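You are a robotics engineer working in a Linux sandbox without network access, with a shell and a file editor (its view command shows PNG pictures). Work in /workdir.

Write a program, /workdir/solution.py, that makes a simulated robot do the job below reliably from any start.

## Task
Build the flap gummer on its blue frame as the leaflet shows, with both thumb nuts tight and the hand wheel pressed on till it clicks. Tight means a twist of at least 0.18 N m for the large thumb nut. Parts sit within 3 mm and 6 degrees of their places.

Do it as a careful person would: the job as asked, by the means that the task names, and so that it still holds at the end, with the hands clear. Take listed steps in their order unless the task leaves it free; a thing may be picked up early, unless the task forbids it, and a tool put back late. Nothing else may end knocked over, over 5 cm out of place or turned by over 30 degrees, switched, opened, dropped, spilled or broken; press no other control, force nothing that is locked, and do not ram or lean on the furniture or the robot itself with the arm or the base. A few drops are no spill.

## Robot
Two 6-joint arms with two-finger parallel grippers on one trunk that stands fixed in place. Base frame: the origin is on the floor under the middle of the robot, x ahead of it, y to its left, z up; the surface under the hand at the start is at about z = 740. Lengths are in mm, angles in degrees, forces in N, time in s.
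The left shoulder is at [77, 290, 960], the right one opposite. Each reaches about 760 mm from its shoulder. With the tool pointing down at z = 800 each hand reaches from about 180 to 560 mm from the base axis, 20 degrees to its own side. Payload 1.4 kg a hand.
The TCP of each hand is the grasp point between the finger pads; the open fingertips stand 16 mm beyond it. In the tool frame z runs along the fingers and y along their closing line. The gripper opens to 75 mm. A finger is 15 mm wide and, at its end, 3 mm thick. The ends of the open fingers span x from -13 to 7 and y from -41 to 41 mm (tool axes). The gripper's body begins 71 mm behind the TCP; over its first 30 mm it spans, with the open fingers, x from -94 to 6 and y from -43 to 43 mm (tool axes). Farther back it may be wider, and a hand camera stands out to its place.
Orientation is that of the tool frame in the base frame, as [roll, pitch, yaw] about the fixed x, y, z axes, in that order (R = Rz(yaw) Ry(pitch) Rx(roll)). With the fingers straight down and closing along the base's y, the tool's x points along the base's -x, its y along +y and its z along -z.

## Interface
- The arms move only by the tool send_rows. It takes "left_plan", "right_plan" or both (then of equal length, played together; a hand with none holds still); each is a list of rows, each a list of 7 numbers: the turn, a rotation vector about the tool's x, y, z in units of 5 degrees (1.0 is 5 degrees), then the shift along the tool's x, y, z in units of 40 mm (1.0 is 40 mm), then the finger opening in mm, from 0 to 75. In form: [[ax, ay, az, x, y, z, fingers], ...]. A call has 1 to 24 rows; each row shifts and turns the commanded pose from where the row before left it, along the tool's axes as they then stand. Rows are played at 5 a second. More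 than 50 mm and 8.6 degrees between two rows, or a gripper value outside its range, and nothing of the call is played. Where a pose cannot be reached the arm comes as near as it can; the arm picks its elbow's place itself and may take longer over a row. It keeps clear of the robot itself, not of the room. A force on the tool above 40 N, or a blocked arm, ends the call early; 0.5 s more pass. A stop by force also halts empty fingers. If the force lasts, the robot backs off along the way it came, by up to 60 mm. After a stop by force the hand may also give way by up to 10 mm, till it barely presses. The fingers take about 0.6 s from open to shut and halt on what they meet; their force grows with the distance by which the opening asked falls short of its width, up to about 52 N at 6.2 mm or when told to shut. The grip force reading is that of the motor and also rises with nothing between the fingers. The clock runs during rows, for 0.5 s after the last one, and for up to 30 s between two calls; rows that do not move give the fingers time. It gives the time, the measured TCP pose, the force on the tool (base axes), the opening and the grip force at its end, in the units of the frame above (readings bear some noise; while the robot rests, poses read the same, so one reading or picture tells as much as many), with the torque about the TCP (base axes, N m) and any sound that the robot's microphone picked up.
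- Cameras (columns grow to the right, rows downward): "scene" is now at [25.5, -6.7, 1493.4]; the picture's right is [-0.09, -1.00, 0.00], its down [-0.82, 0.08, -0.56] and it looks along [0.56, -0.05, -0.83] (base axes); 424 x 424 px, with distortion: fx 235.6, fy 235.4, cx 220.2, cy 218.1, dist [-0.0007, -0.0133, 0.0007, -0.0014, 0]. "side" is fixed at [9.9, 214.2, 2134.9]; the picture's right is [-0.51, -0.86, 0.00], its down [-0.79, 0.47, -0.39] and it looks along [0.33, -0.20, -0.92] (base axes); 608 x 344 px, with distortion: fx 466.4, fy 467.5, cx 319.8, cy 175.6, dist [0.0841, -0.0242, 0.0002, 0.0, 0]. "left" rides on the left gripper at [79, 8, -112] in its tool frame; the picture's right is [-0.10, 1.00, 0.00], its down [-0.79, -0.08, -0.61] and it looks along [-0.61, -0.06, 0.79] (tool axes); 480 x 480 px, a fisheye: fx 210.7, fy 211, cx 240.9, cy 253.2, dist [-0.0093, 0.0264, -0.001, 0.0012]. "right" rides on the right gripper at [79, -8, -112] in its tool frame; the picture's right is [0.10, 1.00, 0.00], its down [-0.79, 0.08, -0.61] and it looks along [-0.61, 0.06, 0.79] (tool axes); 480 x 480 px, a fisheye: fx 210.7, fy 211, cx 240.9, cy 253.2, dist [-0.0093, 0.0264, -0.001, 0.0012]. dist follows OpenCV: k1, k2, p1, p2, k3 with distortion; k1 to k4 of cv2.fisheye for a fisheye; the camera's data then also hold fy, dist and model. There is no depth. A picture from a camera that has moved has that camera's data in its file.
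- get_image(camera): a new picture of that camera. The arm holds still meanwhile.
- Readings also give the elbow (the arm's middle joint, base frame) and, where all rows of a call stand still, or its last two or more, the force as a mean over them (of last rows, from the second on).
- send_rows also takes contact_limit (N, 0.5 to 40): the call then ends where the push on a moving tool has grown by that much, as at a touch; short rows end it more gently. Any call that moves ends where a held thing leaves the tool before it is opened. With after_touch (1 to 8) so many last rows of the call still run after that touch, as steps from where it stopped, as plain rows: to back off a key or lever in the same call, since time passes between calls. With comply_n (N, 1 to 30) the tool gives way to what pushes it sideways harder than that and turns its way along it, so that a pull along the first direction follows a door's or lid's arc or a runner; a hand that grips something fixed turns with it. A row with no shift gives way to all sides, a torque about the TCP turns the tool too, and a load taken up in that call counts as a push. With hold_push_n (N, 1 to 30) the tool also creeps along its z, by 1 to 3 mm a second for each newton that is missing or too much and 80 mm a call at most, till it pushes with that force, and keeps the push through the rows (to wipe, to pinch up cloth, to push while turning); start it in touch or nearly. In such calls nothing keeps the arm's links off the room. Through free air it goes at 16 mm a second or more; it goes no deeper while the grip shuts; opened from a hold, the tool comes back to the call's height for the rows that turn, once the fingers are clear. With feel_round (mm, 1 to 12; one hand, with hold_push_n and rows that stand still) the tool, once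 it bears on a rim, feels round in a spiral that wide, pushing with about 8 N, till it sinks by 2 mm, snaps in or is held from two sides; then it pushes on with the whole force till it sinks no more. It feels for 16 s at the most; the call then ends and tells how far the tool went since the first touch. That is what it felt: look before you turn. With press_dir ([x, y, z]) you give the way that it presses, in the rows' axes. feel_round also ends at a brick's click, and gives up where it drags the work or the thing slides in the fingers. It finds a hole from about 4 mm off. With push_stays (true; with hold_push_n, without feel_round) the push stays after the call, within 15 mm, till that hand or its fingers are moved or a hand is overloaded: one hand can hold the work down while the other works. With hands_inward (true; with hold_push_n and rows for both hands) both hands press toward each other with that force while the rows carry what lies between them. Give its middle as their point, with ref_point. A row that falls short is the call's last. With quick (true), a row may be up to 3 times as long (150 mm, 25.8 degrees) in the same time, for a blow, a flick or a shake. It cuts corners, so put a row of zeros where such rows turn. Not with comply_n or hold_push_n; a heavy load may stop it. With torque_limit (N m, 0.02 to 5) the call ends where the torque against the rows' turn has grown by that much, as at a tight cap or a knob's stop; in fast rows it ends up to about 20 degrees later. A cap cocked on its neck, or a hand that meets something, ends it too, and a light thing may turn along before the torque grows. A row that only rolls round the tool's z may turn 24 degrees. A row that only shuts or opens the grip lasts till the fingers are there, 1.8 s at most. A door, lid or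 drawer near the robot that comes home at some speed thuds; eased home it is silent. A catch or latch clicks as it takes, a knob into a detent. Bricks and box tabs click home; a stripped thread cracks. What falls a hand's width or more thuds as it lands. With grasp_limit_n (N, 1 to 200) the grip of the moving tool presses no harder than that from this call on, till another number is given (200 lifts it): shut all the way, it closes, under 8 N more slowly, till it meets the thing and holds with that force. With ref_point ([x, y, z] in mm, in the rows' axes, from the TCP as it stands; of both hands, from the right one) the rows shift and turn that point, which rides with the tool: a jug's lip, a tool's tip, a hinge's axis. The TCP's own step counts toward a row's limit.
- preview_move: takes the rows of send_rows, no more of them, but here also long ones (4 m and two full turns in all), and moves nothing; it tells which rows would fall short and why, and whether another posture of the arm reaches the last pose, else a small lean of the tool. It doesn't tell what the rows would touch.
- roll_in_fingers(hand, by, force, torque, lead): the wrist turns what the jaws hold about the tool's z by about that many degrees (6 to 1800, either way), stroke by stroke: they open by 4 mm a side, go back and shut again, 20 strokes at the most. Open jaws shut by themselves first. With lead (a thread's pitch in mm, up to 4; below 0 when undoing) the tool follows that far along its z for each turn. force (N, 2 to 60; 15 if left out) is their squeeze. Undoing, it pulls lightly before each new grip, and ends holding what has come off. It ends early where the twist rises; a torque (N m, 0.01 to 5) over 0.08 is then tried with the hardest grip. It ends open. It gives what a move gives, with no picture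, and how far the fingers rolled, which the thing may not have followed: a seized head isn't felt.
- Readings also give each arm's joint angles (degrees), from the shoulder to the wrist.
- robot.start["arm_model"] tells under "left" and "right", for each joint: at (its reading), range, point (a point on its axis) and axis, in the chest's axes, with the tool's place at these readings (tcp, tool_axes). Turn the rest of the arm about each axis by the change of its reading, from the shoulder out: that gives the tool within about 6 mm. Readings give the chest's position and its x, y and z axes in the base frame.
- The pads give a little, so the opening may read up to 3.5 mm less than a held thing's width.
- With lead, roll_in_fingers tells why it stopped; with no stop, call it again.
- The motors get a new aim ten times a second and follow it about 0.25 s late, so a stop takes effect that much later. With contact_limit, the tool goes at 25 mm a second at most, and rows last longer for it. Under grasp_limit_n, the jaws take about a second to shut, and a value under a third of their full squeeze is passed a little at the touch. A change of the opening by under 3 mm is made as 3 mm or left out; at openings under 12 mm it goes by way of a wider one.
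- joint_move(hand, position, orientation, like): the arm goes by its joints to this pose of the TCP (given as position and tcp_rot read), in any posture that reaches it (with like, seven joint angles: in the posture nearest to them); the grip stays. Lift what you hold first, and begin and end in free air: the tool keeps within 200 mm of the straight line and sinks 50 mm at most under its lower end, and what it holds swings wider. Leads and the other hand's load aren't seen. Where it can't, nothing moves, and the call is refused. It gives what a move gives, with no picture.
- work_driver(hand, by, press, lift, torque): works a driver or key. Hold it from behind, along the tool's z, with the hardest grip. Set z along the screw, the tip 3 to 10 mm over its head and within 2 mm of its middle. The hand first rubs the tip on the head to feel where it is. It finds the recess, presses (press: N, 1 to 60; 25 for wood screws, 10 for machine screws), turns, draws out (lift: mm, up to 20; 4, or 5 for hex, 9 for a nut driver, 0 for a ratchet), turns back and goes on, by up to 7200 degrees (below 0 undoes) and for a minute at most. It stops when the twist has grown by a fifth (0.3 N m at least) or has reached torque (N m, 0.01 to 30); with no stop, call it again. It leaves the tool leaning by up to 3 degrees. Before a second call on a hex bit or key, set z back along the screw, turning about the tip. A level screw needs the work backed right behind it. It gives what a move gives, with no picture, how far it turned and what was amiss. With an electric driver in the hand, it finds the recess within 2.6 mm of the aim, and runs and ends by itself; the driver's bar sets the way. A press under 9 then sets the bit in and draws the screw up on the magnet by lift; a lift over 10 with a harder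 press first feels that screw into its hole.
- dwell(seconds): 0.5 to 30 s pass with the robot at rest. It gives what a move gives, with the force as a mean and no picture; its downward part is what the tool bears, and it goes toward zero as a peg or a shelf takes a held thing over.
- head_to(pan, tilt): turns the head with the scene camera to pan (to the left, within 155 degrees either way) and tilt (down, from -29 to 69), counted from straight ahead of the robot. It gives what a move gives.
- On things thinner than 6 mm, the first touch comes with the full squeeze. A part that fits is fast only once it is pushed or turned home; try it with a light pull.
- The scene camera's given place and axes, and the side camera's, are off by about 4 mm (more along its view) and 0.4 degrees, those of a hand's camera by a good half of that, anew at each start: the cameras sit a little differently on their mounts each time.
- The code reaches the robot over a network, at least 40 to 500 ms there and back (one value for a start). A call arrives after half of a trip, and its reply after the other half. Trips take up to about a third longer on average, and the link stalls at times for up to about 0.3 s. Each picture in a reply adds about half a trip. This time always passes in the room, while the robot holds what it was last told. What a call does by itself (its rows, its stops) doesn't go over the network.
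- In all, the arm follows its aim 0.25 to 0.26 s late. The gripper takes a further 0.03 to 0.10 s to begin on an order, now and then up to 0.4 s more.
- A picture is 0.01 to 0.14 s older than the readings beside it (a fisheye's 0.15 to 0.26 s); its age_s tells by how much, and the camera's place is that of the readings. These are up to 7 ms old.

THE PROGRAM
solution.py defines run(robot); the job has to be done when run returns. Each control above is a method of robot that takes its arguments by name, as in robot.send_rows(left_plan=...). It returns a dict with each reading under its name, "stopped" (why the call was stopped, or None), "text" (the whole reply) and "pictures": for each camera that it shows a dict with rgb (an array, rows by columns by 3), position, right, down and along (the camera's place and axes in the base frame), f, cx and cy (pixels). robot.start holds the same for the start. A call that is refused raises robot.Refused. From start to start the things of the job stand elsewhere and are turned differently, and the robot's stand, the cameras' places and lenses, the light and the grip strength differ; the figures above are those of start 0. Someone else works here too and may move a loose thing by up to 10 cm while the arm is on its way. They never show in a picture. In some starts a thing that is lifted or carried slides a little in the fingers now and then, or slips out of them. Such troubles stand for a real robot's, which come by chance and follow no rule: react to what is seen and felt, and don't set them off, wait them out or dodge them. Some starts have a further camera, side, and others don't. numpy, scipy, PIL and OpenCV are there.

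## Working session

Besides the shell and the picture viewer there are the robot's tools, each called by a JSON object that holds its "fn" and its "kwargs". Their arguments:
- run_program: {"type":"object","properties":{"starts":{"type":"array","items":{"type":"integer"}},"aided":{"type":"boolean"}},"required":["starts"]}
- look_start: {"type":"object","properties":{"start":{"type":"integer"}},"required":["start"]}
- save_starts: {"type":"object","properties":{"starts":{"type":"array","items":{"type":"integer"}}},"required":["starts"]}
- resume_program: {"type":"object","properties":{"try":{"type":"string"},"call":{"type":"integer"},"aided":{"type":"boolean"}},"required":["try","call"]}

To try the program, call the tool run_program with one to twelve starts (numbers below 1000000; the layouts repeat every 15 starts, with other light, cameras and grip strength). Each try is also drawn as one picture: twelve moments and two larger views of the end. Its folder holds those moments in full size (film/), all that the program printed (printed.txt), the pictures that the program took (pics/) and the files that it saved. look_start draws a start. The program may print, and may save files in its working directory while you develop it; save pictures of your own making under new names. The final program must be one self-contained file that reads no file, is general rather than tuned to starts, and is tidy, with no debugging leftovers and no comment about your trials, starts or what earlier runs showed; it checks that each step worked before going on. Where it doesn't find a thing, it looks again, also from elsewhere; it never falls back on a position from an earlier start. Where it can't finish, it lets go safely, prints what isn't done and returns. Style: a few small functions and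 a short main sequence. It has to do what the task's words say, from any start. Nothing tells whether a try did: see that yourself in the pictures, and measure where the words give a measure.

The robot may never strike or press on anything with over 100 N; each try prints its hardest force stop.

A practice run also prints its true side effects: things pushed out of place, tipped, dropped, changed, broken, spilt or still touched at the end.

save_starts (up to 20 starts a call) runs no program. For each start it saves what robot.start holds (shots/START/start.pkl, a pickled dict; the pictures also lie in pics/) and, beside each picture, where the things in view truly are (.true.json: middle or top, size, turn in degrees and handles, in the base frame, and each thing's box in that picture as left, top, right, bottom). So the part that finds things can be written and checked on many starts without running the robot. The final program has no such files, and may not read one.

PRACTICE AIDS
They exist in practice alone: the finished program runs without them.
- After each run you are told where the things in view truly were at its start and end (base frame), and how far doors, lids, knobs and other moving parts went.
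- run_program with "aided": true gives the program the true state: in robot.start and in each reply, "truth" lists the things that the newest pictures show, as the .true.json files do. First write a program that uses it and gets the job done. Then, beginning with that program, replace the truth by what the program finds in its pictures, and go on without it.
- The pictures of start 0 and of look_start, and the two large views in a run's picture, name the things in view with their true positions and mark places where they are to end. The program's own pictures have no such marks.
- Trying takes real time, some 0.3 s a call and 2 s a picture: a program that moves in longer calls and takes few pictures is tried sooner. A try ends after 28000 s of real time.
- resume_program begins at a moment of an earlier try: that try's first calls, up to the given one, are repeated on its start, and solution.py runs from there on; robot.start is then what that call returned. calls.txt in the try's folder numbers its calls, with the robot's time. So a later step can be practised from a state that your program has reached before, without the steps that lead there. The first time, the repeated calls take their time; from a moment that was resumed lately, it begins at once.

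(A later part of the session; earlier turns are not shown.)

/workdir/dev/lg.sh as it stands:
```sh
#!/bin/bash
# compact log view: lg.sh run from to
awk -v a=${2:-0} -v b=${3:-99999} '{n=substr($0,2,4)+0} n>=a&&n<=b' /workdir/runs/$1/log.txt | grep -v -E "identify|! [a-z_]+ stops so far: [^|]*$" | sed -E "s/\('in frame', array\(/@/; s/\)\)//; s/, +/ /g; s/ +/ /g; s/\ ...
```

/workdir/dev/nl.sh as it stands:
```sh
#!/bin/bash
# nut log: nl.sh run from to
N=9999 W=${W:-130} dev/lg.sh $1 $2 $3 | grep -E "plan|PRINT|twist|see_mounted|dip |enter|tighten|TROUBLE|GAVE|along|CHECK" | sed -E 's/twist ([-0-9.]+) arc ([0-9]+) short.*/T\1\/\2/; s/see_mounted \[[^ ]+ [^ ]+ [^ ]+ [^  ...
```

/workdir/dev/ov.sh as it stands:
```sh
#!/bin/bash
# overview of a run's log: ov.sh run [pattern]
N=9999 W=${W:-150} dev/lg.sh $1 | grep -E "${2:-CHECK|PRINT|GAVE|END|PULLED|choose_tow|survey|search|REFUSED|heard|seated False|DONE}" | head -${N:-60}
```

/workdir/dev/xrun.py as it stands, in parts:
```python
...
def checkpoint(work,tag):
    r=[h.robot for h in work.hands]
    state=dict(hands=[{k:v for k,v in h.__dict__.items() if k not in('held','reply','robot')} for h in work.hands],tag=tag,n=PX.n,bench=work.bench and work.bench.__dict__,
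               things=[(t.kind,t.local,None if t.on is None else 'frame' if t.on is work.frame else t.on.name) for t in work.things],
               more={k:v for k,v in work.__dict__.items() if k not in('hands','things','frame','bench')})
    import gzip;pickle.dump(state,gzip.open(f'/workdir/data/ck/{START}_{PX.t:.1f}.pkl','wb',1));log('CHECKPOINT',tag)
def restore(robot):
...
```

{"fn": "run_program", "kwargs": {"starts": [29,53,69,35,47,52,55,46,45,57], "aided": true}}

```text
start 29: the program ran to its end; ended at 3815 s after 2065 calls; force stops 6, the hardest at 40 N; side effects: none; picture: runs/024_start29/film.png
truly, at the start (base frame, mm): gummer frame middle [494.0, -136.0, 809.0], turned -82.0 degrees; bearing block middle [633.0, -40.0, 756.0], turned 70.0 degrees; bearing block middle [296.0, -274.0, 756.0], turned 29.0 degrees; bearing block middle [664.0, -247.0, 756.0], turned -98.0 degrees; bearing block middle [345.0, -196.0, 756.0], turned 25.0 degrees; brass gumming roller middle [499.0, 188.0, 766.0], turned 172.0 degrees; red pressure roller middle [579.0, 184.0, 766.0], turned 172.0 degrees; paste trough middle [402.0, 72.0, 751.0], turned -87.0 degrees; wiper bar middle [305.0, 149.0, 751.0], turned -97.0 degrees; feed table middle [514.0, -362.0, 757.0], turned -86.0 degrees; guide fence middle [304.0, -99.0, 748.0], turned 9.0 degrees; cap plate middle [412.0, -320.0, 744.0], turned -5.0 degrees; rubber buffer middle [512.0, -608.0, 745.0], turned -94.0 degrees; guide fence middle [537.0, -486.0, 748.0], turned 99.0 degrees; cap plate middle [624.0, -383.0, 744.0], turned -159.0 degrees; rubber buffer middle [640.0, -540.0, 745.0], turned -45.0 degrees
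truly, at the end (base frame, mm): gummer frame middle [426.0, -61.0, 809.0], turned -85.0 degrees; bearing block middle [449.0, -149.0, 833.0], turned -85.0 degrees; bearing block middle [433.0, 30.0, 833.0], turned -85.0 degrees; bearing block middle [449.0, -149.0, 802.0], turned -85.0 degrees; bearing block middle [433.0, 30.0, 802.0], turned 95.0 degrees; brass gumming roller middle [441.0, -66.0, 796.0], turned 5.0 degrees; red pressure roller middle [442.0, -59.0, 827.0], turned -175.0 degrees; paste trough middle [440.0, -60.0, 775.0], turned -85.0 degrees; wiper bar middle [471.0, -58.0, 801.0], turned -85.0 degrees; feed table middle [520.0, -368.0, 757.0], turned -86.0 degrees; guide fence middle [304.0, -99.0, 748.0], turned 9.0 degrees; cap plate middle [433.0, 30.0, 854.0], turned 97.0 degrees; rubber buffer middle [453.0, 32.0, 864.0], turned 0.0 degrees; guide fence middle [538.0, -490.0, 748.0], turned 99.0 degrees; cap plate middle [448.0, -149.0, 854.0], turned -85.0 degrees; rubber buffer middle [468.0, -148.0, 864.0], turned -18.0 degrees
GAVE UP 12 the nut could not be fitted
END SystemError('time limit')

start 53: the program ran to its end; ended at 3808 s after 1994 calls; force stops 0; side effects: none; picture: runs/024_start53/film.png
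truly, at the start (base frame, mm): gummer frame middle [459.0, -14.0, 809.0], turned -86.0 degrees; bearing block middle [588.0, 20.0, 756.0], turned -122.0 degrees; bearing block middle [285.0, -4.0, 756.0], turned -121.0 degrees; bearing block middle [524.0, -268.0, 756.0], turned -84.0 degrees; bearing block middle [265.0, -275.0, 756.0], turned 117.0 degrees; brass gumming roller middle [459.0, 277.0, 766.0], turned -173.0 degrees; red pressure roller middle [537.0, 296.0, 766.0], turned -173.0 degrees; paste trough middle [358.0, 313.0, 751.0], turned -84.0 degrees; wiper bar middle [249.0, 309.0, 751.0], turned -114.0 degrees; feed table middle [428.0, -355.0, 757.0], turned -117.0 degrees; guide fence middle [307.0, -518.0, 748.0], turned 76.0 degrees; cap plate middle [598.0, -280.0, 744.0], turned 85.0 degrees; rubber buffer middle [301.0, -89.0, 745.0], turned -180.0 degrees; guide fence middle [317.0, -364.0, 748.0], turned -168.0 degrees; cap plate middle [261.0, -431.0, 744.0], turned -99.0 degrees; rubber buffer middle [315.0, -235.0, 745.0], turned 100.0 degrees
truly, at the end (base frame, mm): gummer frame middle [395.0, 2.0, 809.0], turned -82.0 degrees; bearing block middle [396.0, 94.0, 833.0], turned -82.0 degrees; bearing block middle [423.0, -85.0, 802.0], turned 98.0 degrees; bearing block middle [397.0, 93.0, 802.0], turned -82.0 degrees; bearing block middle [423.0, -85.0, 833.0], turned 98.0 degrees; brass gumming roller middle [411.0, -4.0, 796.0], turned 8.0 degrees; red pressure roller middle [410.0, 4.0, 827.0], turned -172.0 degrees; paste trough middle [409.0, 5.0, 775.0], turned 98.0 degrees; wiper bar middle [439.0, 9.0, 801.0], turned -82.0 degrees; feed table middle [428.0, -355.0, 757.0], turned -117.0 degrees; guide fence middle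 [307.0, -518.0, 748.0], turned 76.0 degrees; cap plate middle [396.0, 93.0, 854.0], turned 98.0 degrees; rubber buffer middle [416.0, 95.0, 864.0], turned -160.0 degrees; guide fence middle [317.0, -364.0, 748.0], turned -168.0 degrees; cap plate middle [423.0, -85.0, 854.0], turned -82.0 degrees; rubber buffer middle [416.0, 96.0, 874.0], turned -102.0 degrees
GAVE UP 11 the buffer is not to be found
GAVE UP 12 the nut could not be fitted
END SystemError('time limit')

start 69: the program ran to its end; ended at 3808 s after 1954 calls; force stops 2, the hardest at 40 N; side effects: none; picture: runs/024_start69/film.png
truly, at the start (base frame, mm): gummer frame middle [423.0, 399.0, 809.0], turned -45.0 degrees; bearing block middle [255.0, 387.0, 756.0], turned -144.0 degrees; bearing block middle [550.0, 494.0, 756.0], turned -164.0 degrees; bearing block middle [280.0, 260.0, 756.0], turned 89.0 degrees; bearing block middle [491.0, 544.0, 756.0], turned -136.0 degrees; brass gumming roller middle [263.0, 629.0, 766.0], turned -112.0 degrees; red pressure roller middle [286.0, 706.0, 766.0], turned -112.0 degrees; paste trough middle [153.0, 540.0, 751.0], turned -56.0 degrees; wiper bar middle [37.0, 510.0, 751.0], turned 133.0 degrees; feed table middle [792.0, 302.0, 757.0], turned -48.0 degrees; guide fence middle [552.0, 338.0, 748.0], turned 129.0 degrees; cap plate middle [400.0, 245.0, 744.0], turned 179.0 degrees; rubber buffer middle [476.0, 56.0, 745.0], turned -151.0 degrees; guide fence middle [688.0, 77.0, 748.0], turned -90.0 degrees; cap plate middle [625.0, 171.0, 744.0], turned 63.0 degrees; rubber buffer middle [513.0, 263.0, 745.0], turned 66.0 degrees
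truly, at the end (base frame, mm): gummer frame middle [401.0, 421.0, 809.0], turned -91.0 degrees; bearing block middle [414.0, 331.0, 802.0], turned -91.0 degrees; bearing block middle [414.0, 331.0, 833.0], turned -91.0 degrees; bearing block middle [417.0, 512.0, 833.0], turned 89.0 degrees; bearing block middle [416.0, 512.0, 802.0], turned 89.0 degrees; brass gumming roller middle [414.0, 415.0, 796.0], turned 179.0 degrees; red pressure roller middle [415.0, 423.0, 827.0], turned -1.0 degrees; paste trough middle [416.0, 421.0, 775.0], turned 89.0 degrees; wiper bar middle [176.0, 552.0, 750.0], turned 1.0 degrees; feed table middle [888.0, 344.0, 743.0], turned -19.0 degrees; guide fence middle [552.0, 338.0, 748.0], turned 129.0 degrees; cap plate middle [417.0, 511.0, 854.0], turned -91.0 degrees; rubber buffer middle [434.0, 331.0, 864.0], turned 137.0 degrees; guide fence middle [688.0, 77.0, 748.0], turned -90.0 degrees; cap plate middle [415.0, 331.0, 854.0], turned 89.0 degrees; rubber buffer middle [436.0, 511.0, 864.0], turned -68.0 degrees
GAVE UP 4 the wiper could not be fitted
GAVE UP 13 the nut is not to be found
END SystemError('time limit')

start 35: the program ran to its end; ended at 2334 s after 1218 calls; force stops 0; side effects: none; picture: runs/024_start35/film.png
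truly, at the start (base frame, mm): gummer frame middle [567.0, -58.0, 809.0], turned -176.0 degrees; bearing block middle [404.0, -105.0, 756.0], turned 145.0 degrees; bearing block middle [400.0, 103.0, 756.0], turned -10.0 degrees; bearing block middle [586.0, -226.0, 756.0], turned -8.0 degrees; bearing block middle [762.0, -229.0, 756.0], turned -118.0 degrees; brass gumming roller middle [563.0, 285.0, 766.0], turned -179.0 degrees; red pressure roller middle [643.0, 295.0, 766.0], turned -179.0 degrees; paste trough middle [463.0, 295.0, 751.0], turned -95.0 degrees; wiper bar middle [342.0, 293.0, 751.0], turned -91.0 degrees; feed table middle [703.0, -363.0, 757.0], turned -61.0 degrees; guide fence middle [567.0, -398.0, 748.0], turned 137.0 degrees; cap plate middle [351.0, -456.0, 744.0], turned 20.0 degrees; rubber buffer middle [508.0, -215.0, 745.0], turned -95.0 degrees; guide fence middle [369.0, -221.0, 748.0], turned 149.0 degrees; cap plate middle [415.0, -372.0, 744.0], turned -155.0 degrees; rubber buffer middle [332.0, -43.0, 745.0], turned 41.0 degrees
truly, at the end (base frame, mm): gummer frame middle [447.0, -72.0, 809.0], turned 114.0 degrees; bearing block middle [470.0, -161.0, 802.0], turned -67.0 degrees; bearing block middle [398.0, 5.0, 802.0], turned 113.0 degrees; bearing block middle [470.0, -161.0, 833.0], turned -66.0 degrees; bearing block middle [397.0, 5.0, 833.0], turned -66.0 degrees; brass gumming roller middle [430.0, -69.0, 796.0], turned -157.0 degrees; red pressure roller middle [433.0, -77.0, 827.0], turned 24.0 degrees; paste trough middle [434.0, -77.0, 775.0], turned 114.0 degrees; wiper bar middle [407.0, -92.0, 801.0], turned 114.0 degrees; feed table middle [482.0, -57.0, 809.0], turned -67.0 degrees; guide fence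 middle [508.0, -117.0, 820.0], turned -67.0 degrees; cap plate middle [398.0, 6.0, 854.0], turned -67.0 degrees; rubber buffer middle [380.0, -2.0, 864.0], turned 120.0 degrees; guide fence middle [455.0, 3.0, 820.0], turned 114.0 degrees; cap plate middle [470.0, -159.0, 854.0], turned -66.0 degrees; rubber buffer middle [452.0, -167.0, 864.0], turned -44.0 degrees

start 47: the program ran to its end; ended at 3098 s after 1517 calls; force stops 0; side effects: none; picture: runs/024_start47/film.png
truly, at the start (base frame, mm): gummer frame middle [538.0, -224.0, 809.0], turned 160.0 degrees; bearing block middle [376.0, -70.0, 756.0], turned -61.0 degrees; bearing block middle [326.0, -319.0, 756.0], turned 99.0 degrees; bearing block middle [319.0, -432.0, 756.0], turned 26.0 degrees; bearing block middle [467.0, -463.0, 756.0], turned 25.0 degrees; brass gumming roller middle [506.0, 45.0, 766.0], turned -178.0 degrees; red pressure roller middle [586.0, 55.0, 766.0], turned -178.0 degrees; paste trough middle [389.0, 50.0, 751.0], turned 89.0 degrees; wiper bar middle [310.0, 136.0, 751.0], turned 75.0 degrees; feed table middle [562.0, -493.0, 757.0], turned -92.0 degrees; guide fence middle [585.0, -361.0, 748.0], turned -102.0 degrees; cap plate middle [372.0, -560.0, 744.0], turned 108.0 degrees; rubber buffer middle [435.0, -80.0, 745.0], turned -126.0 degrees; guide fence middle [469.0, -532.0, 748.0], turned -115.0 degrees; cap plate middle [732.0, -533.0, 744.0], turned 85.0 degrees; rubber buffer middle [273.0, -28.0, 745.0], turned 28.0 degrees
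truly, at the end (base frame, mm): gummer frame middle [399.0, -157.0, 809.0], turned 110.0 degrees; bearing block middle [416.0, -247.0, 802.0], turned -70.0 degrees; bearing block middle [355.0, -76.0, 833.0], turned 110.0 degrees; bearing block middle [416.0, -247.0, 833.0], turned 110.0 degrees; bearing block middle [356.0, -77.0, 802.0], turned 110.0 degrees; brass gumming roller middle [384.0, -156.0, 796.0], turned -160.0 degrees; red pressure roller middle [386.0, -163.0, 828.0], turned -160.0 degrees; paste trough middle [385.0, -162.0, 775.0], turned 110.0 degrees; wiper bar middle [357.0, -172.0, 801.0], turned 110.0 degrees; feed table middle [434.0, -143.0, 809.0], turned -70.0 degrees; guide fence middle [413.0, -81.0, 820.0], turned -70.0 degrees; cap plate middle [417.0, -246.0, 854.0], turned 109.0 degrees; rubber buffer middle [397.0, -252.0, 864.0], turned 123.0 degrees; guide fence middle [457.0, -205.0, 820.0], turned 110.0 degrees; cap plate middle [356.0, -76.0, 854.0], turned 110.0 degrees; rubber buffer middle [337.0, -83.0, 864.0], turned -96.0 degrees
GAVE UP 17 the fence is not to be found

start 52: the program ran to its end; ended at 3025 s after 1382 calls; force stops 1, the hardest at 56 N; side effects: none; picture: runs/024_start52/film.png
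truly, at the start (base frame, mm): gummer frame middle [603.0, -186.0, 809.0], turned -6.0 degrees; bearing block middle [671.0, -46.0, 756.0], turned 20.0 degrees; bearing block middle [538.0, -26.0, 756.0], turned 85.0 degrees; bearing block middle [351.0, -328.0, 756.0], turned 35.0 degrees; bearing block middle [451.0, -419.0, 756.0], turned 159.0 degrees; brass gumming roller middle [546.0, 162.0, 766.0], turned -178.0 degrees; red pressure roller middle [626.0, 173.0, 766.0], turned -178.0 degrees; paste trough middle [425.0, 172.0, 751.0], turned -88.0 degrees; wiper bar middle [349.0, 185.0, 751.0], turned -91.0 degrees; feed table middle [571.0, -366.0, 757.0], turned -79.0 degrees; guide fence middle [436.0, -320.0, 748.0], turned 84.0 degrees; cap plate middle [392.0, -549.0, 744.0], turned 58.0 degrees; rubber buffer middle [592.0, -498.0, 745.0], turned 46.0 degrees; guide fence middle [705.0, -333.0, 748.0], turned 93.0 degrees; cap plate middle [659.0, -505.0, 744.0], turned -102.0 degrees; rubber buffer middle [482.0, -470.0, 745.0], turned 44.0 degrees
truly, at the end (base frame, mm): gummer frame middle [408.0, 1.0, 809.0], turned 87.0 degrees; bearing block middle [399.0, 92.0, 833.0], turned 87.0 degrees; bearing block middle [399.0, 92.0, 802.0], turned 87.0 degrees; bearing block middle [388.0, -87.0, 833.0], turned 87.0 degrees; bearing block middle [389.0, -88.0, 802.0], turned 87.0 degrees; brass gumming roller middle [394.0, 8.0, 796.0], turned 177.0 degrees; red pressure roller middle [393.0, 2.0, 827.0], turned -3.0 degrees; paste trough middle [393.0, 3.0, 775.0], turned -93.0 degrees; wiper bar middle [364.0, 3.0, 801.0], turned 87.0 degrees; feed table middle [445.0, 0.0, 809.0], turned 87.0 degrees; guide fence middle [441.0, -67.0,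 820.0], turned 87.0 degrees; cap plate middle [389.0, -87.0, 854.0], turned -94.0 degrees; rubber buffer middle [380.0, 93.0, 864.0], turned 114.0 degrees; guide fence middle [449.0, 65.0, 820.0], turned 87.0 degrees; cap plate middle [400.0, 91.0, 854.0], turned -93.0 degrees; rubber buffer middle [368.0, -87.0, 864.0], turned -25.0 degrees

start 55: the program ran to its end; ended at 3285 s after 1420 calls; force stops 0; side effects: seam weight was pushed out of place; picture: runs/024_start55/film.png
truly, at the start (base frame, mm): gummer frame middle [553.0, 26.0, 809.0], turned 83.0 degrees; bearing block middle [425.0, 322.0, 756.0], turned -52.0 degrees; bearing block middle [482.0, -128.0, 756.0], turned -116.0 degrees; bearing block middle [418.0, -64.0, 756.0], turned -37.0 degrees; bearing block middle [548.0, 181.0, 756.0], turned -109.0 degrees; brass gumming roller middle [546.0, 326.0, 766.0], turned 177.0 degrees; red pressure roller middle [626.0, 330.0, 766.0], turned 177.0 degrees; paste trough middle [375.0, 120.0, 751.0], turned -120.0 degrees; wiper bar middle [287.0, 128.0, 751.0], turned -90.0 degrees; feed table middle [528.0, -298.0, 757.0], turned -95.0 degrees; guide fence middle [529.0, -468.0, 748.0], turned 55.0 degrees; cap plate middle [660.0, -302.0, 744.0], turned 72.0 degrees; rubber buffer middle [465.0, -173.0, 745.0], turned -94.0 degrees; guide fence middle [642.0, -212.0, 748.0], turned 145.0 degrees; cap plate middle [292.0, -313.0, 744.0], turned -161.0 degrees; rubber buffer middle [343.0, -20.0, 745.0], turned -10.0 degrees
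truly, at the end (base frame, mm): gummer frame middle [436.0, 105.0, 809.0], turned 79.0 degrees; bearing block middle [439.0, 196.0, 802.0], turned -101.0 degrees; bearing block middle [438.0, 197.0, 833.0], turned -101.0 degrees; bearing block middle [404.0, 19.0, 833.0], turned 79.0 degrees; bearing block middle [405.0, 19.0, 802.0], turned 79.0 degrees; brass gumming roller middle [423.0, 114.0, 796.0], turned -11.0 degrees; red pressure roller middle [421.0, 109.0, 827.0], turned 169.0 degrees; paste trough middle [421.0, 109.0, 775.0], turned -101.0 degrees; wiper bar middle [392.0, 114.0, 801.0], turned 79.0 degrees; feed table middle [473.0, 99.0, 809.0], turned 79.0 degrees; guide fence middle [460.0, 33.0, 820.0], turned 79.0 degrees; cap plate middle [439.0, 197.0, 854.0], turned 79.0 degrees; rubber buffer middle [419.0, 200.0, 864.0], turned -64.0 degrees; guide fence middle [485.0, 163.0, 820.0], turned -102.0 degrees; cap plate middle [405.0, 19.0, 854.0], turned 78.0 degrees; rubber buffer middle [385.0, 24.0, 864.0], turned -180.0 degrees

start 46: the program ran to its end; ended at 3275 s after 1573 calls; force stops 0; side effects: none; picture: runs/024_start46/film.png
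truly, at the start (base frame, mm): gummer frame middle [585.0, -46.0, 809.0], turned 86.0 degrees; bearing block middle [456.0, -95.0, 756.0], turned -155.0 degrees; bearing block middle [607.0, -198.0, 756.0], turned 172.0 degrees; bearing block middle [512.0, -218.0, 756.0], turned 75.0 degrees; bearing block middle [502.0, -399.0, 756.0], turned 99.0 degrees; brass gumming roller middle [555.0, 269.0, 766.0], turned -178.0 degrees; red pressure roller middle [634.0, 280.0, 766.0], turned -178.0 degrees; paste trough middle [412.0, 175.0, 751.0], turned -90.0 degrees; wiper bar middle [348.0, 170.0, 751.0], turned -88.0 degrees; feed table middle [578.0, -327.0, 757.0], turned -88.0 degrees; guide fence middle [353.0, -47.0, 748.0], turned 137.0 degrees; cap plate middle [314.0, -234.0, 744.0], turned -2.0 degrees; rubber buffer middle [334.0, -333.0, 745.0], turned 148.0 degrees; guide fence middle [377.0, -492.0, 748.0], turned -130.0 degrees; cap plate middle [445.0, -268.0, 744.0], turned -58.0 degrees; rubber buffer middle [470.0, 59.0, 745.0], turned 125.0 degrees
truly, at the end (base frame, mm): gummer frame middle [416.0, 102.0, 809.0], turned 89.0 degrees; bearing block middle [400.0, 11.0, 802.0], turned -91.0 degrees; bearing block middle [404.0, 192.0, 833.0], turned -92.0 degrees; bearing block middle [404.0, 191.0, 802.0], turned 89.0 degrees; bearing block middle [399.0, 12.0, 833.0], turned 89.0 degrees; brass gumming roller middle [402.0, 108.0, 796.0], turned -1.0 degrees; red pressure roller middle [401.0, 103.0, 827.0], turned 179.0 degrees; paste trough middle [401.0, 102.0, 775.0], turned -91.0 degrees; wiper bar middle [372.0, 103.0, 801.0], turned 89.0 degrees; feed table middle [454.0, 101.0, 809.0], turned 88.0 degrees; guide fence middle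 [453.0, 34.0, 820.0], turned -92.0 degrees; cap plate middle [405.0, 192.0, 854.0], turned 87.0 degrees; rubber buffer middle [384.0, 193.0, 864.0], turned -71.0 degrees; guide fence middle [456.0, 167.0, 820.0], turned 89.0 degrees; cap plate middle [400.0, 11.0, 854.0], turned 89.0 degrees; rubber buffer middle [380.0, 12.0, 864.0], turned 36.0 degrees
GAVE UP 13 the nut does not get tight

start 45: the program ran to its end; ended at 3006 s after 1482 calls; force stops 0; side effects: none; picture: runs/024_start45/film.png
truly, at the start (base frame, mm): gummer frame middle [578.0, 39.0, 809.0], turned -84.0 degrees; bearing block middle [441.0, 4.0, 756.0], turned 10.0 degrees; bearing block middle [706.0, -4.0, 756.0], turned -88.0 degrees; bearing block middle [544.0, -161.0, 756.0], turned 144.0 degrees; bearing block middle [482.0, -116.0, 756.0], turned -122.0 degrees; brass gumming roller middle [628.0, 358.0, 766.0], turned 152.0 degrees; red pressure roller middle [702.0, 327.0, 766.0], turned 152.0 degrees; paste trough middle [490.0, 264.0, 751.0], turned 107.0 degrees; wiper bar middle [389.0, 338.0, 751.0], turned -96.0 degrees; feed table middle [669.0, -313.0, 757.0], turned -58.0 degrees; guide fence middle [400.0, -94.0, 748.0], turned 135.0 degrees; cap plate middle [661.0, -180.0, 744.0], turned 72.0 degrees; rubber buffer middle [468.0, -199.0, 745.0], turned -131.0 degrees; guide fence middle [565.0, -443.0, 748.0], turned -89.0 degrees; cap plate middle [517.0, -348.0, 744.0], turned -21.0 degrees; rubber buffer middle [697.0, -424.0, 745.0], turned 19.0 degrees
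truly, at the end (base frame, mm): gummer frame middle [453.0, 173.0, 809.0], turned -95.0 degrees; bearing block middle [475.0, 263.0, 802.0], turned 85.0 degrees; bearing block middle [460.0, 83.0, 833.0], turned -95.0 degrees; bearing block middle [475.0, 262.0, 833.0], turned 85.0 degrees; bearing block middle [460.0, 83.0, 802.0], turned -94.0 degrees; brass gumming roller middle [467.0, 166.0, 796.0], turned 176.0 degrees; red pressure roller middle [468.0, 174.0, 827.0], turned -5.0 degrees; paste trough middle [467.0, 173.0, 775.0], turned -95.0 degrees; wiper bar middle [497.0, 171.0, 801.0], turned -95.0 degrees; feed table middle [415.0, 176.0, 809.0], turned -95.0 degrees; guide fence middle [420.0, 242.0, 820.0], turned 85.0 degrees; cap plate middle [460.0, 82.0, 854.0], turned -95.0 degrees; rubber buffer middle [495.0, 260.0, 864.0], turned -174.0 degrees; guide fence middle [410.0, 110.0, 820.0], turned -95.0 degrees; cap plate middle [475.0, 261.0, 854.0], turned -95.0 degrees; rubber buffer middle [481.0, 81.0, 864.0], turned -31.0 degrees

start 57: the program ran to its end; ended at 3792 s after 1622 calls; force stops 0; side effects: none; picture: runs/024_start57/film.png
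truly, at the start (base frame, mm): gummer frame middle [592.0, -6.0, 809.0], turned 109.0 degrees; bearing block middle [382.0, 181.0, 756.0], turned -80.0 degrees; bearing block middle [492.0, 153.0, 756.0], turned 55.0 degrees; bearing block middle [421.0, 137.0, 756.0], turned -178.0 degrees; bearing block middle [434.0, -51.0, 756.0], turned 92.0 degrees; brass gumming roller middle [564.0, 305.0, 766.0], turned 171.0 degrees; red pressure roller middle [644.0, 301.0, 766.0], turned 171.0 degrees; paste trough middle [459.0, 334.0, 751.0], turned -90.0 degrees; wiper bar middle [381.0, 363.0, 751.0], turned -95.0 degrees; feed table middle [601.0, -289.0, 757.0], turned -82.0 degrees; guide fence middle [520.0, -195.0, 748.0], turned -166.0 degrees; cap plate middle [423.0, -316.0, 744.0], turned -22.0 degrees; rubber buffer middle [355.0, -79.0, 745.0], turned -163.0 degrees; guide fence middle [791.0, -199.0, 748.0], turned -110.0 degrees; cap plate middle [452.0, -418.0, 744.0], turned -137.0 degrees; rubber buffer middle [469.0, -165.0, 745.0], turned -105.0 degrees
truly, at the end (base frame, mm): gummer frame middle [444.0, -47.0, 809.0], turned 102.0 degrees; bearing block middle [411.0, 39.0, 833.0], turned -78.0 degrees; bearing block middle [447.0, -138.0, 833.0], turned -78.0 degrees; bearing block middle [411.0, 39.0, 802.0], turned -78.0 degrees; bearing block middle [448.0, -138.0, 802.0], turned -78.0 degrees; brass gumming roller middle [428.0, -40.0, 796.0], turned -168.0 degrees; red pressure roller middle [429.0, -48.0, 827.0], turned -168.0 degrees; paste trough middle [429.0, -50.0, 775.0], turned 102.0 degrees; wiper bar middle [401.0, -58.0, 801.0], turned 101.0 degrees; feed table middle [481.0, -40.0, 809.0], turned 102.0 degrees; guide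 fence middle [494.0, -103.0, 820.0], turned -78.0 degrees; cap plate middle [449.0, -138.0, 854.0], turned -78.0 degrees; rubber buffer middle [392.0, 34.0, 864.0], turned -41.0 degrees; guide fence middle [468.0, 26.0, 820.0], turned -78.0 degrees; cap plate middle [412.0, 39.0, 854.0], turned 102.0 degrees; rubber buffer middle [428.0, -142.0, 864.0], turned -13.0 degrees
```

```bash
cd /workdir
for s in 35 47 52 55 46 45 57; do echo "== $s"; N=70 W=110 dev/ov.sh 024_start$s "PRINT|GAVE|END|DONE|survey|heard" | sed 's/PRINT Trying again since//; s/offsets.*//' ; done
```

```text
== 35
90 survey 21 missing [] 
390  the wiper does not go in.
432  the wiper does not go in.
1071 ! send_rows heard: snap
1215 ALL DONE
== 47
91 survey 21 missing [] 
95  the buffer is not where it was.
1076 ! send_rows heard: snap
1181  the frame is not where it was.
1308 survey 20 missing ['fence'] 
1412 survey 20 missing ['fence'] 
1515 survey 20 missing ['fence'] 
1515 GAVE UP 17 the fence is not to be found
1515 ALL DONE
== 52
84 survey 21 missing [] 
301 survey 21 missing [] 
549  the brass roller sticks on its way down.
812  the left arm was stopped: out of reach.
1217 ! send_rows heard: snap
1248  the right arm was stopped: stopped in row 5 (right hand): the force on the tool 
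1379 ALL DONE
== 55
87 survey 21 missing [] 
91  the buffer is not where it was.
703  the fingers did not get the nut.
843  the nut is not where it was.
929 survey 21 missing [] 
1154 ! send_rows heard: snap
1265  the table does not go in.
1417 ALL DONE
== 46
84 survey 21 missing [] 
1340 GAVE UP 13 the nut does not get tight
1377 ! send_rows heard: snap
1570 ALL DONE
== 45
96 survey 21 missing [] 
107  the block is not where it was.
1226  the hand wheel does not click.
1292 ! send_rows heard: snap
1479 ALL DONE
== 57
87 survey 21 missing [] 
307  the fingers did not get the block.
466  the trough does not go in.
793 survey 21 missing [] 
894 survey 21 missing [] 
1424 ! send_rows heard: snap
1619 ALL DONE
```

```bash
cd /workdir; for s in 29 53 69; do echo "== $s"; N=90 W=120 dev/ov.sh 024_start$s "CHECK|PRINT|GAVE|END|DONE|survey|heard|stopped" | sed 's/PRINT Trying again since//; s/offsets.*//; s/CHECKPOINT/#/' | awk '/#/{printf "%s#%s ",$1,$3;next}{print}' ; done
```

```text
== 29
78 survey 21 missing [] 
78#frame 106 ! send_rows stopped in row 6 (right hand): the held thing left the tool; the commanded pose is now the measured one
107 pick TROUBLE the right arm was stopped: stopped in row 6 (right hand): the held thing left the tool; the commanded p
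107  the right arm was stopped: stopped in row 6 (right hand): the held thing left the tool; the
152 ! send_rows stopped in row 6 (right hand): the force on the tool passed its limit at 40 N (the readings are from aft
153 drag TROUBLE the right arm was stopped: stopped in row 6 (right hand): the force on the tool passed its limit at 40 
207#0 235#1 244 ! send_rows stopped in row 6 (right hand): the held thing left the tool; the commanded pose is now the measured one
245 mount TROUBLE the right arm was stopped: stopped in row 6 (right hand): the held thing left the tool; the commanded 
245  the right arm was stopped: stopped in row 6 (right hand): the held thing left the tool; the
283#2 290  the trough is not where it was.
345#3 373#4 385 ! send_rows stopped in row 2 (right hand): the force on the tool passed its limit at 40 N (the readings are from aft
386 pick TROUBLE the right arm was stopped: stopped in row 2 (right hand): the force on the tool passed its limit at 40 
386  the right arm was stopped: stopped in row 2 (right hand): the force on the tool passed its 
438#5 489#6 536#7 571#8 615#9 661#10 789#11 902#12 950 ! send_rows stopped in row 4 (right hand): the held thing left the tool; the commanded pose is now the measured one
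965 ! send_rows stopped in row 7 (right hand): the force on the tool passed its limit at 40 N (the readings are from aft
966 screw_on TROUBLE the right arm was stopped: stopped in row 7 (right hand): the force on the tool passed its limit at
966  the right arm was stopped: stopped in row 7 (right hand): the force on the tool passed its 
970 ! send_rows stopped in row 3 (right hand): the force on the tool passed its limit at 40 N (the readings are from aft
971 search TROUBLE the right arm was stopped: stopped in row 3 (right hand): the force on the tool passed its limit at 4
971 recover TROUBLE the right arm was stopped: stopped in row 3 (right hand): the force on the tool passed its limit at 
1091  the nut does not go on its stud.
1203  the nut does not go on its stud.
1304  the nut does not go on its stud.
1438  the nut does not go on its stud.
1543  the nut does not go on its stud.
1636  the nut does not go on its stud.
1646 GAVE UP 12 the nut could not be fitted
1646#13 1704 ! send_rows stopped in row 12 (right hand): the force on the tool passed its limit at 40 N (the readings are from a
1827 ! send_rows stopped in row 23 (right hand): the held thing left the tool; the commanded pose is now the measured on
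1885 ! send_rows stopped in row 10 (right hand): the held thing left the tool; the commanded pose is now the measured on
1899 ! send_rows stopped in row 10 (right hand): the held thing left the tool; the commanded pose is now the measured on
1924 ! send_rows stopped in row 11 (right hand): the held thing left the tool; the commanded pose is now the measured on
1937#14 1985 ! send_rows heard: snap
1988#15 2055 ! send_rows stopped in row 3 (right hand): the force on the tool passed its limit at 40 N (the readings are from af
2056 enter TROUBLE the right arm was stopped: stopped in row 3 (right hand): the force on the tool passed its limit at 4
2056 mount TROUBLE the right arm was stopped: stopped in row 3 (right hand): the force on the tool passed its limit at 4
2056  the right arm was stopped: stopped in row 3 (right hand): the force on the tool passed its
2059 END py" line 1268 in travel
== 53
78 survey 21 missing [] 
78#frame 115 drag TROUBLE the left arm was stopped: out of reach
159#0 189#1 220#2 269#3 277 ! send_rows stopped in row 7 (left hand): the held thing left the tool; the commanded pose is now the measured one
278 pick TROUBLE the left arm was stopped: stopped in row 7 (left hand): the held thing left the tool; the commanded pos
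278  the left arm was stopped: stopped in row 7 (left hand): the held thing left the tool; the c
321#4 359#5 387#6 433#7 459#8 521#9 562#10 648  the fingers did not get the buffer.
674 ! send_rows the right forearm leant on something up to 30 N | stopped in row 14 (right hand): the arm was blocked (f
675 pick TROUBLE the right arm was stopped: stopped in row 14 (right hand): the arm was blocked (forearm on something ou
675  the right arm was stopped: stopped in row 14 (right hand): the arm was blocked (forearm on 
711#11 834 survey 21 missing [] 
837  the buffer is not where it was.
975 survey 20 missing ['buffer'] 
1098 survey 20 missing ['buffer'] 
1214 survey 20 missing ['buffer'] 
1214 GAVE UP 11 the buffer is not to be found
1214#12 1338  the nut does not go on its stud.
1447  the nut does not go on its stud.
1593  the nut is not on its stud.
1746  the nut does not go on its stud.
1840  the nut does not go on its stud.
1953  the nut does not go on its stud.
1962 GAVE UP 12 the nut could not be fitted
1962#13 1977 ! send_rows heard: thud | stopped in row 9 (right hand): the held thing left the tool; the commanded pose is now th
1978 screw_on TROUBLE the right arm was stopped: stopped in row 9 (right hand): the held thing left the tool; the comman
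1978  the right arm was stopped: stopped in row 9 (right hand): the held thing left the tool; th
1991 END ^^^^^^^
== 69
95 survey 21 missing [] 
95#frame 207#0 233#1 257#2 306  the trough does not go in.
355#3 385#4 423  the wiper does not go in.
464  the wiper does not go in.
542  the wiper does not go in.
559 ! send_rows stopped in row 2 (left hand): the force on the tool passed its limit at 40 N (the readings are from afte
560 pick TROUBLE the left arm was stopped: stopped in row 2 (left hand): the force on the tool passed its limit at 40 N 
560  the left arm was stopped: stopped in row 2 (left hand): the force on the tool passed its li
600  the wiper does not go in.
653  the wiper does not go in.
698  the wiper does not go in.
708 GAVE UP 4 the wiper could not be fitted
708#5 732#6 759#7 787#8 821#9 872#10 897#11 924#12 931  the nut is not where it was.
1085#13 1114  the nut does not go on its stud.
1116 ! send_rows stopped in row 24 (left hand): the force on the tool passed its limit at 40 N (the readings are from af
1117 set_down TROUBLE the left arm was stopped: stopped in row 24 (left hand): the force on the tool passed its limit at
1243 survey 20 missing ['nut'] 
1330 survey 21 missing [] 
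1334  the nut is not where it was.
1439 survey 20 missing ['nut'] 
1514 survey TROUBLE the frame is not to be seen
1615 survey 20 missing ['nut'] 
1615 GAVE UP 13 the nut is not to be found
1615#14 1650 ! send_rows heard: snap
1653#15 1679  the fingers did not get the table.
1798 survey 20 missing ['nut'] 
1810  the fingers did not get the table.
1819  the table is out of reach.
1828  the table is out of reach.
1951 END py" line 1268 in travel
```

```bash
cd /workdir; N=60 W=150 dev/lg.sh 024_start47 1160 1190; echo; dev/nl.sh 024_start46 850 1345
```

```text
1161 fit fence 0.76 moved [-0.3 -0.2 0.4 -0.2 2.3 -1.6] z 0.3 
1163 settle 1 calls left [0.1 0.1 -0.3 0.8 0 0]
1164 dip 14.6 went 4.8 F [-4.6 1.0 2.4]
1164 along sight 0.0
1165 grip 0/200 -> 51.4 53.7 z 20.9 F [-2.6 0.8 0.5]
1166 pick True 
1169 fit fence 0.71 moved [0.1 -1 -0.1 0 0 -0] @[0.2 1.3 -0.2 66.2 -38.4 111.1] TRUE [65.3 -38.9] foot 107 tilt 2
1169 fit frame 0.31 moved [0.8 -1.5 0.4 4 0.6 2.2] z 1.3 
1169 fit frame 0.27 moved [1 -1.2 0.4 4.1 0.5 3.9] z 3.0 
1169 fit frame 0.28 moved [1.1 -1.2 0.3 4 0.8 2.7] z 1.8 
1169 fit frame 0.14 moved [0.7 -1 -5.1 -15.7 12.7 4.2] z 3.4 
1169 fit frame 0.10 moved [0.3 -2.5 3.8 2.1 -14.9 4.7] z 4.0 
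1169 fit frame 0.14 moved [1.3 -1.6 -10.2 5.4 2.7 2.1] z 1.2 
1169 fit frame 0.17 moved [0.9 -0.1 10.9 -5.4 8.3 -1.5] z -2.3 
1169 fit frame 0.10 moved [0.6 -2.1 -17.6 14.4 3.7 3.5] z 2.4 
1169 fit frame 0.18 moved [1.2 0 16.6 -4.5 -20.7 1.5] z 0.8 
1170 lower off [-0.3 0.1 -0.2 1.3 1.1 -1.3] 
1171 fit fence 0.73 moved [0 0.3 -0.1 -0.1 0 0] @[-0.4 -0.4 0 67.1 -38.3 93.2] TRUE [67.2 -39.6] foot 92 tilt 1
1171 fit frame 0.22 moved [0.3 -0.1 -1.9 0.6 3.3 6.9] z 8.2 
1171 fit frame 0.20 moved [0.4 2.7 -0.6 -0.1 0.2 -0] z 1.2 
1171 fit frame 0.29 moved [0.2 0.5 -0.1 -0.1 0.2 -0.2] z 1.0 
1171 fit frame 0.22 moved [0.4 0.3 -3.6 1.5 5.6 2] z 3.4 
1171 fit frame 0.30 moved [-0.2 0.3 1.7 -2.1 -2.2 -1] z 0.2 
1171 fit frame 0.13 moved [-1.1 0.7 -12.4 -13.5 25.7 -3] z -1.7 
1171 fit frame 0.21 moved [0 -0.2 9.5 -10 3 -1.2] z -0.1 
1171 fit frame 0.07 moved [-0.3 0.6 -17.6 -22.2 -41.6 -0.7] z -0.0 
1171 fit frame 0.19 moved [1.2 0.9 14.8 -13.9 -24.1 -2.6] z -1.7 
1173 settle 2 calls left [-0.2 0.2 -1.4 -0.4 0 0]
1174 fit fence 0.71 moved [0 -0.1 0 0 0 -0] @[-1.8 -0.1 1.5 66.1 -40.8 93.6] TRUE [65.6 -41.1] foot 91 tilt 2
1174 fit frame 0.26 moved [-0.3 -0.6 -1.7 2.1 1.7 1.2] z 1.4 
1174 fit frame 0.28 moved [-0.3 -0.5 -1.6 2.1 1.5 2.7] z 3.0 
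1174 fit frame 0.28 moved [-0.3 -0.5 -1.5 2 1.4 2.5] z 2.8 
1174 fit frame 0.28 moved [-0.2 -0.6 -1.8 2 1.9 0.1] z 0.3 
1174 fit frame 0.28 moved [0.8 -0.6 4.2 -3.3 4.6 -0.6] z -0.4 
1174 fit frame 0.10 moved [-0.1 1 -10.7 -17.9 18.9 1.2] z 1.3 
1174 fit frame 0.15 moved [-0.7 0.4 11 -7 -15.1 2.3] z 2.5 
1174 fit frame 0.10 moved [-0.6 1.9 -18.8 -25.1 17.8 0.5] z 0.5 
1174 fit frame 0.13 moved [0 -0.1 15.4 2.7 -12.1 3.6] z 3.9 
1175 settle 1 calls left [0.7 -0.5 -0.6 -0.2 0.1 -0]
1176 dip 19.8 went 17.6 F [-0.9 -0.2 -0.6]
1176 enter 
1177 lower off [-0.5 0.4 -0.3 1.8 0.3 -5.6] 
1177 sink True 
1178 grip 0/200 -> 51.4 53.9 z 94.1 F [1.7 0.1 -0.4]
1179 grip 59/200 -> 59.4 0.0 z 94.3 F [0.7 -0.2 -0.6]
1181 fit frame 0.26 moved [0.5 0.5 -0.5 1.2 1.5 -3.1] z -0.2 
1181 fit frame 0.23 moved [0.8 1.7 -0.6 1.1 1.4 -3.3] z -0.5 
1181 fit frame 0.24 moved [0.7 1.7 -0.6 1.1 1.2 -3.4] z -0.6 
1181 fit frame 0.24 moved [1.2 2.3 -1.1 1.5 2 -3.7] z -0.9 
1181 fit frame 0.25 moved [1.5 0.7 4.6 -3.4 3.8 -1.3] z 1.5 
1181 fit frame 0.15 moved [0.3 0.7 -9.3 6 6.9 -9.4] z -6.5 
1181 fit frame 0.18 moved [0.2 0.2 9.5 -6.9 -11.1 1.5] z 4.2 
1181 fit frame 0.12 moved [0.4 0.8 -17 -3.5 16.2 -0.2] z 2.5 
1181 fit frame 0.15 moved [0.1 0.1 13.2 -1.4 8.6 -6.4] z -3.6 
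1181 see_mounted TROUBLE the frame is not where it was
1181 mount TROUBLE the frame is not where it was
1181 PRINT Trying again since the frame is not where it was.
1182 grip 59/200 -> 59.4 0.1 z 127.0 F [-0.2 0.7 -0.7]
1183 grip 75/200 -> 75.0 0.0 z 127.2 F [0.9 1.6 0.1]

h8.8 T0.00/235 h7.6 T-0.01/235 h8.1 T-0.03/235 h7.6 T0.01/235 h6.8 T-0.01/235 h5.7 T0.03/235 h4.7 T0.02/235 h4.1 T0.03/235 h4.2 T-0.02/235 h4 T-0.01/235 h3.8 T0.12/235 h3.5 T-0.01/235 h3 T0.28/60 T0.44/60 TIGHT 
986 CHECKPOINT 13
986 plan nut 31.3 r w25 t53 c0 [739 -405]>[384 -84] q[50 40 28 -80 -51 -75] || l w25 t0 c0 [384 -84]>[380 197] q[-11 18 16 -35 0 8
998 d13.6>-0.4 as3.8 1001 d7.1>-0.0 as-3.1 
1012 plan nut 9.7 l w25 t0 c0 [387 -84]>[380 197] q[-11 18 16 -35 0 86] 
1024 d13.6>2.7 as0.8 1041 d21.3>12.2 1041 enter T0.07/210 h8.1 T-0.01/235 h8.7 T0.03/235 h6.8 T-0.01/235 h7.3 T-0.04/235 h6.1 T-0.02/235 h5.1 T0.03/235 h4.6 T0.00/235 h4.3 T0.04/235 h3.6 T0.13/235 h3.8 T0.10/235 h3.3 T0.04/235 h3.8 T0.07/235 h3.1 T0.09/235 h3.3 T0.01/235 h3.2 T0.05/235 h3.3 T0.15/235 h3.6 T0.15/235 h3.5 T0.16/235 h3.5 T0.20/235 h3.6 T0.16/235 h3.4 T0.22/235 h3.4 T0.19/235 h3.8 T0.22/235 h3.6 T0.18/235 h3.8 T0.19/235 h3.5 T0.19/235 h3.4 T0.24/235 h4 T0.15/235 h3.4 T0.15/235 
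1340 GAVE UP 13 the nut does not get tight
1340 CHECKPOINT 14
1340 plan wheel 15.3 l w54 t40 c0 [385 -166]>[398 212] q[15 49 15 -46 -47 66] 
```

```bash
cd /workdir; C=0 K=frame G=2 S=640 ./py dev/show.py 024_start47 1169 1181; for s in 35 47 52 55 46 45 57 29 53 69; do echo -n "$s: "; dev/nl.sh 024_start$s 0 9999 | grep -oE "h[-0-9.]+ (T[-0-9.]+/[0-9]+ )+TIGHT" | tr '\n' '|'; echo; done
```

```text
35: h2.8 T0.04/60 T0.08/60 T0.21/60 T0.44/50 TIGHT|h2.6 T0.12/60 T0.51/60 TIGHT|
47: h1.9 T0.06/60 T0.05/60 T0.05/60 T0.37/50 TIGHT|h2.7 T0.26/60 T0.46/60 TIGHT|
52: h2.4 T0.16/60 T0.21/60 T0.48/60 TIGHT|h2.3 T0.05/60 T0.04/60 T0.44/60 TIGHT|
55: h2.1 T0.02/60 T0.01/60 T0.07/60 T0.67/50 TIGHT|h2.7 T-0.04/60 T0.40/60 TIGHT|
46: h3 T0.28/60 T0.44/60 TIGHT|
45: h2.4 T0.21/60 T0.25/60 T0.29/60 T0.53/55 TIGHT|h2.6 T0.24/60 T0.58/60 TIGHT|
57: h2.5 T0.41/60 TIGHT|h2.7 T0.03/60 T0.42/60 TIGHT|
29: h3 T0.11/60 T0.37/60 TIGHT|
53: 
69: h2.8 T0.32/60 T0.20/60 T0.43/60 TIGHT|
```

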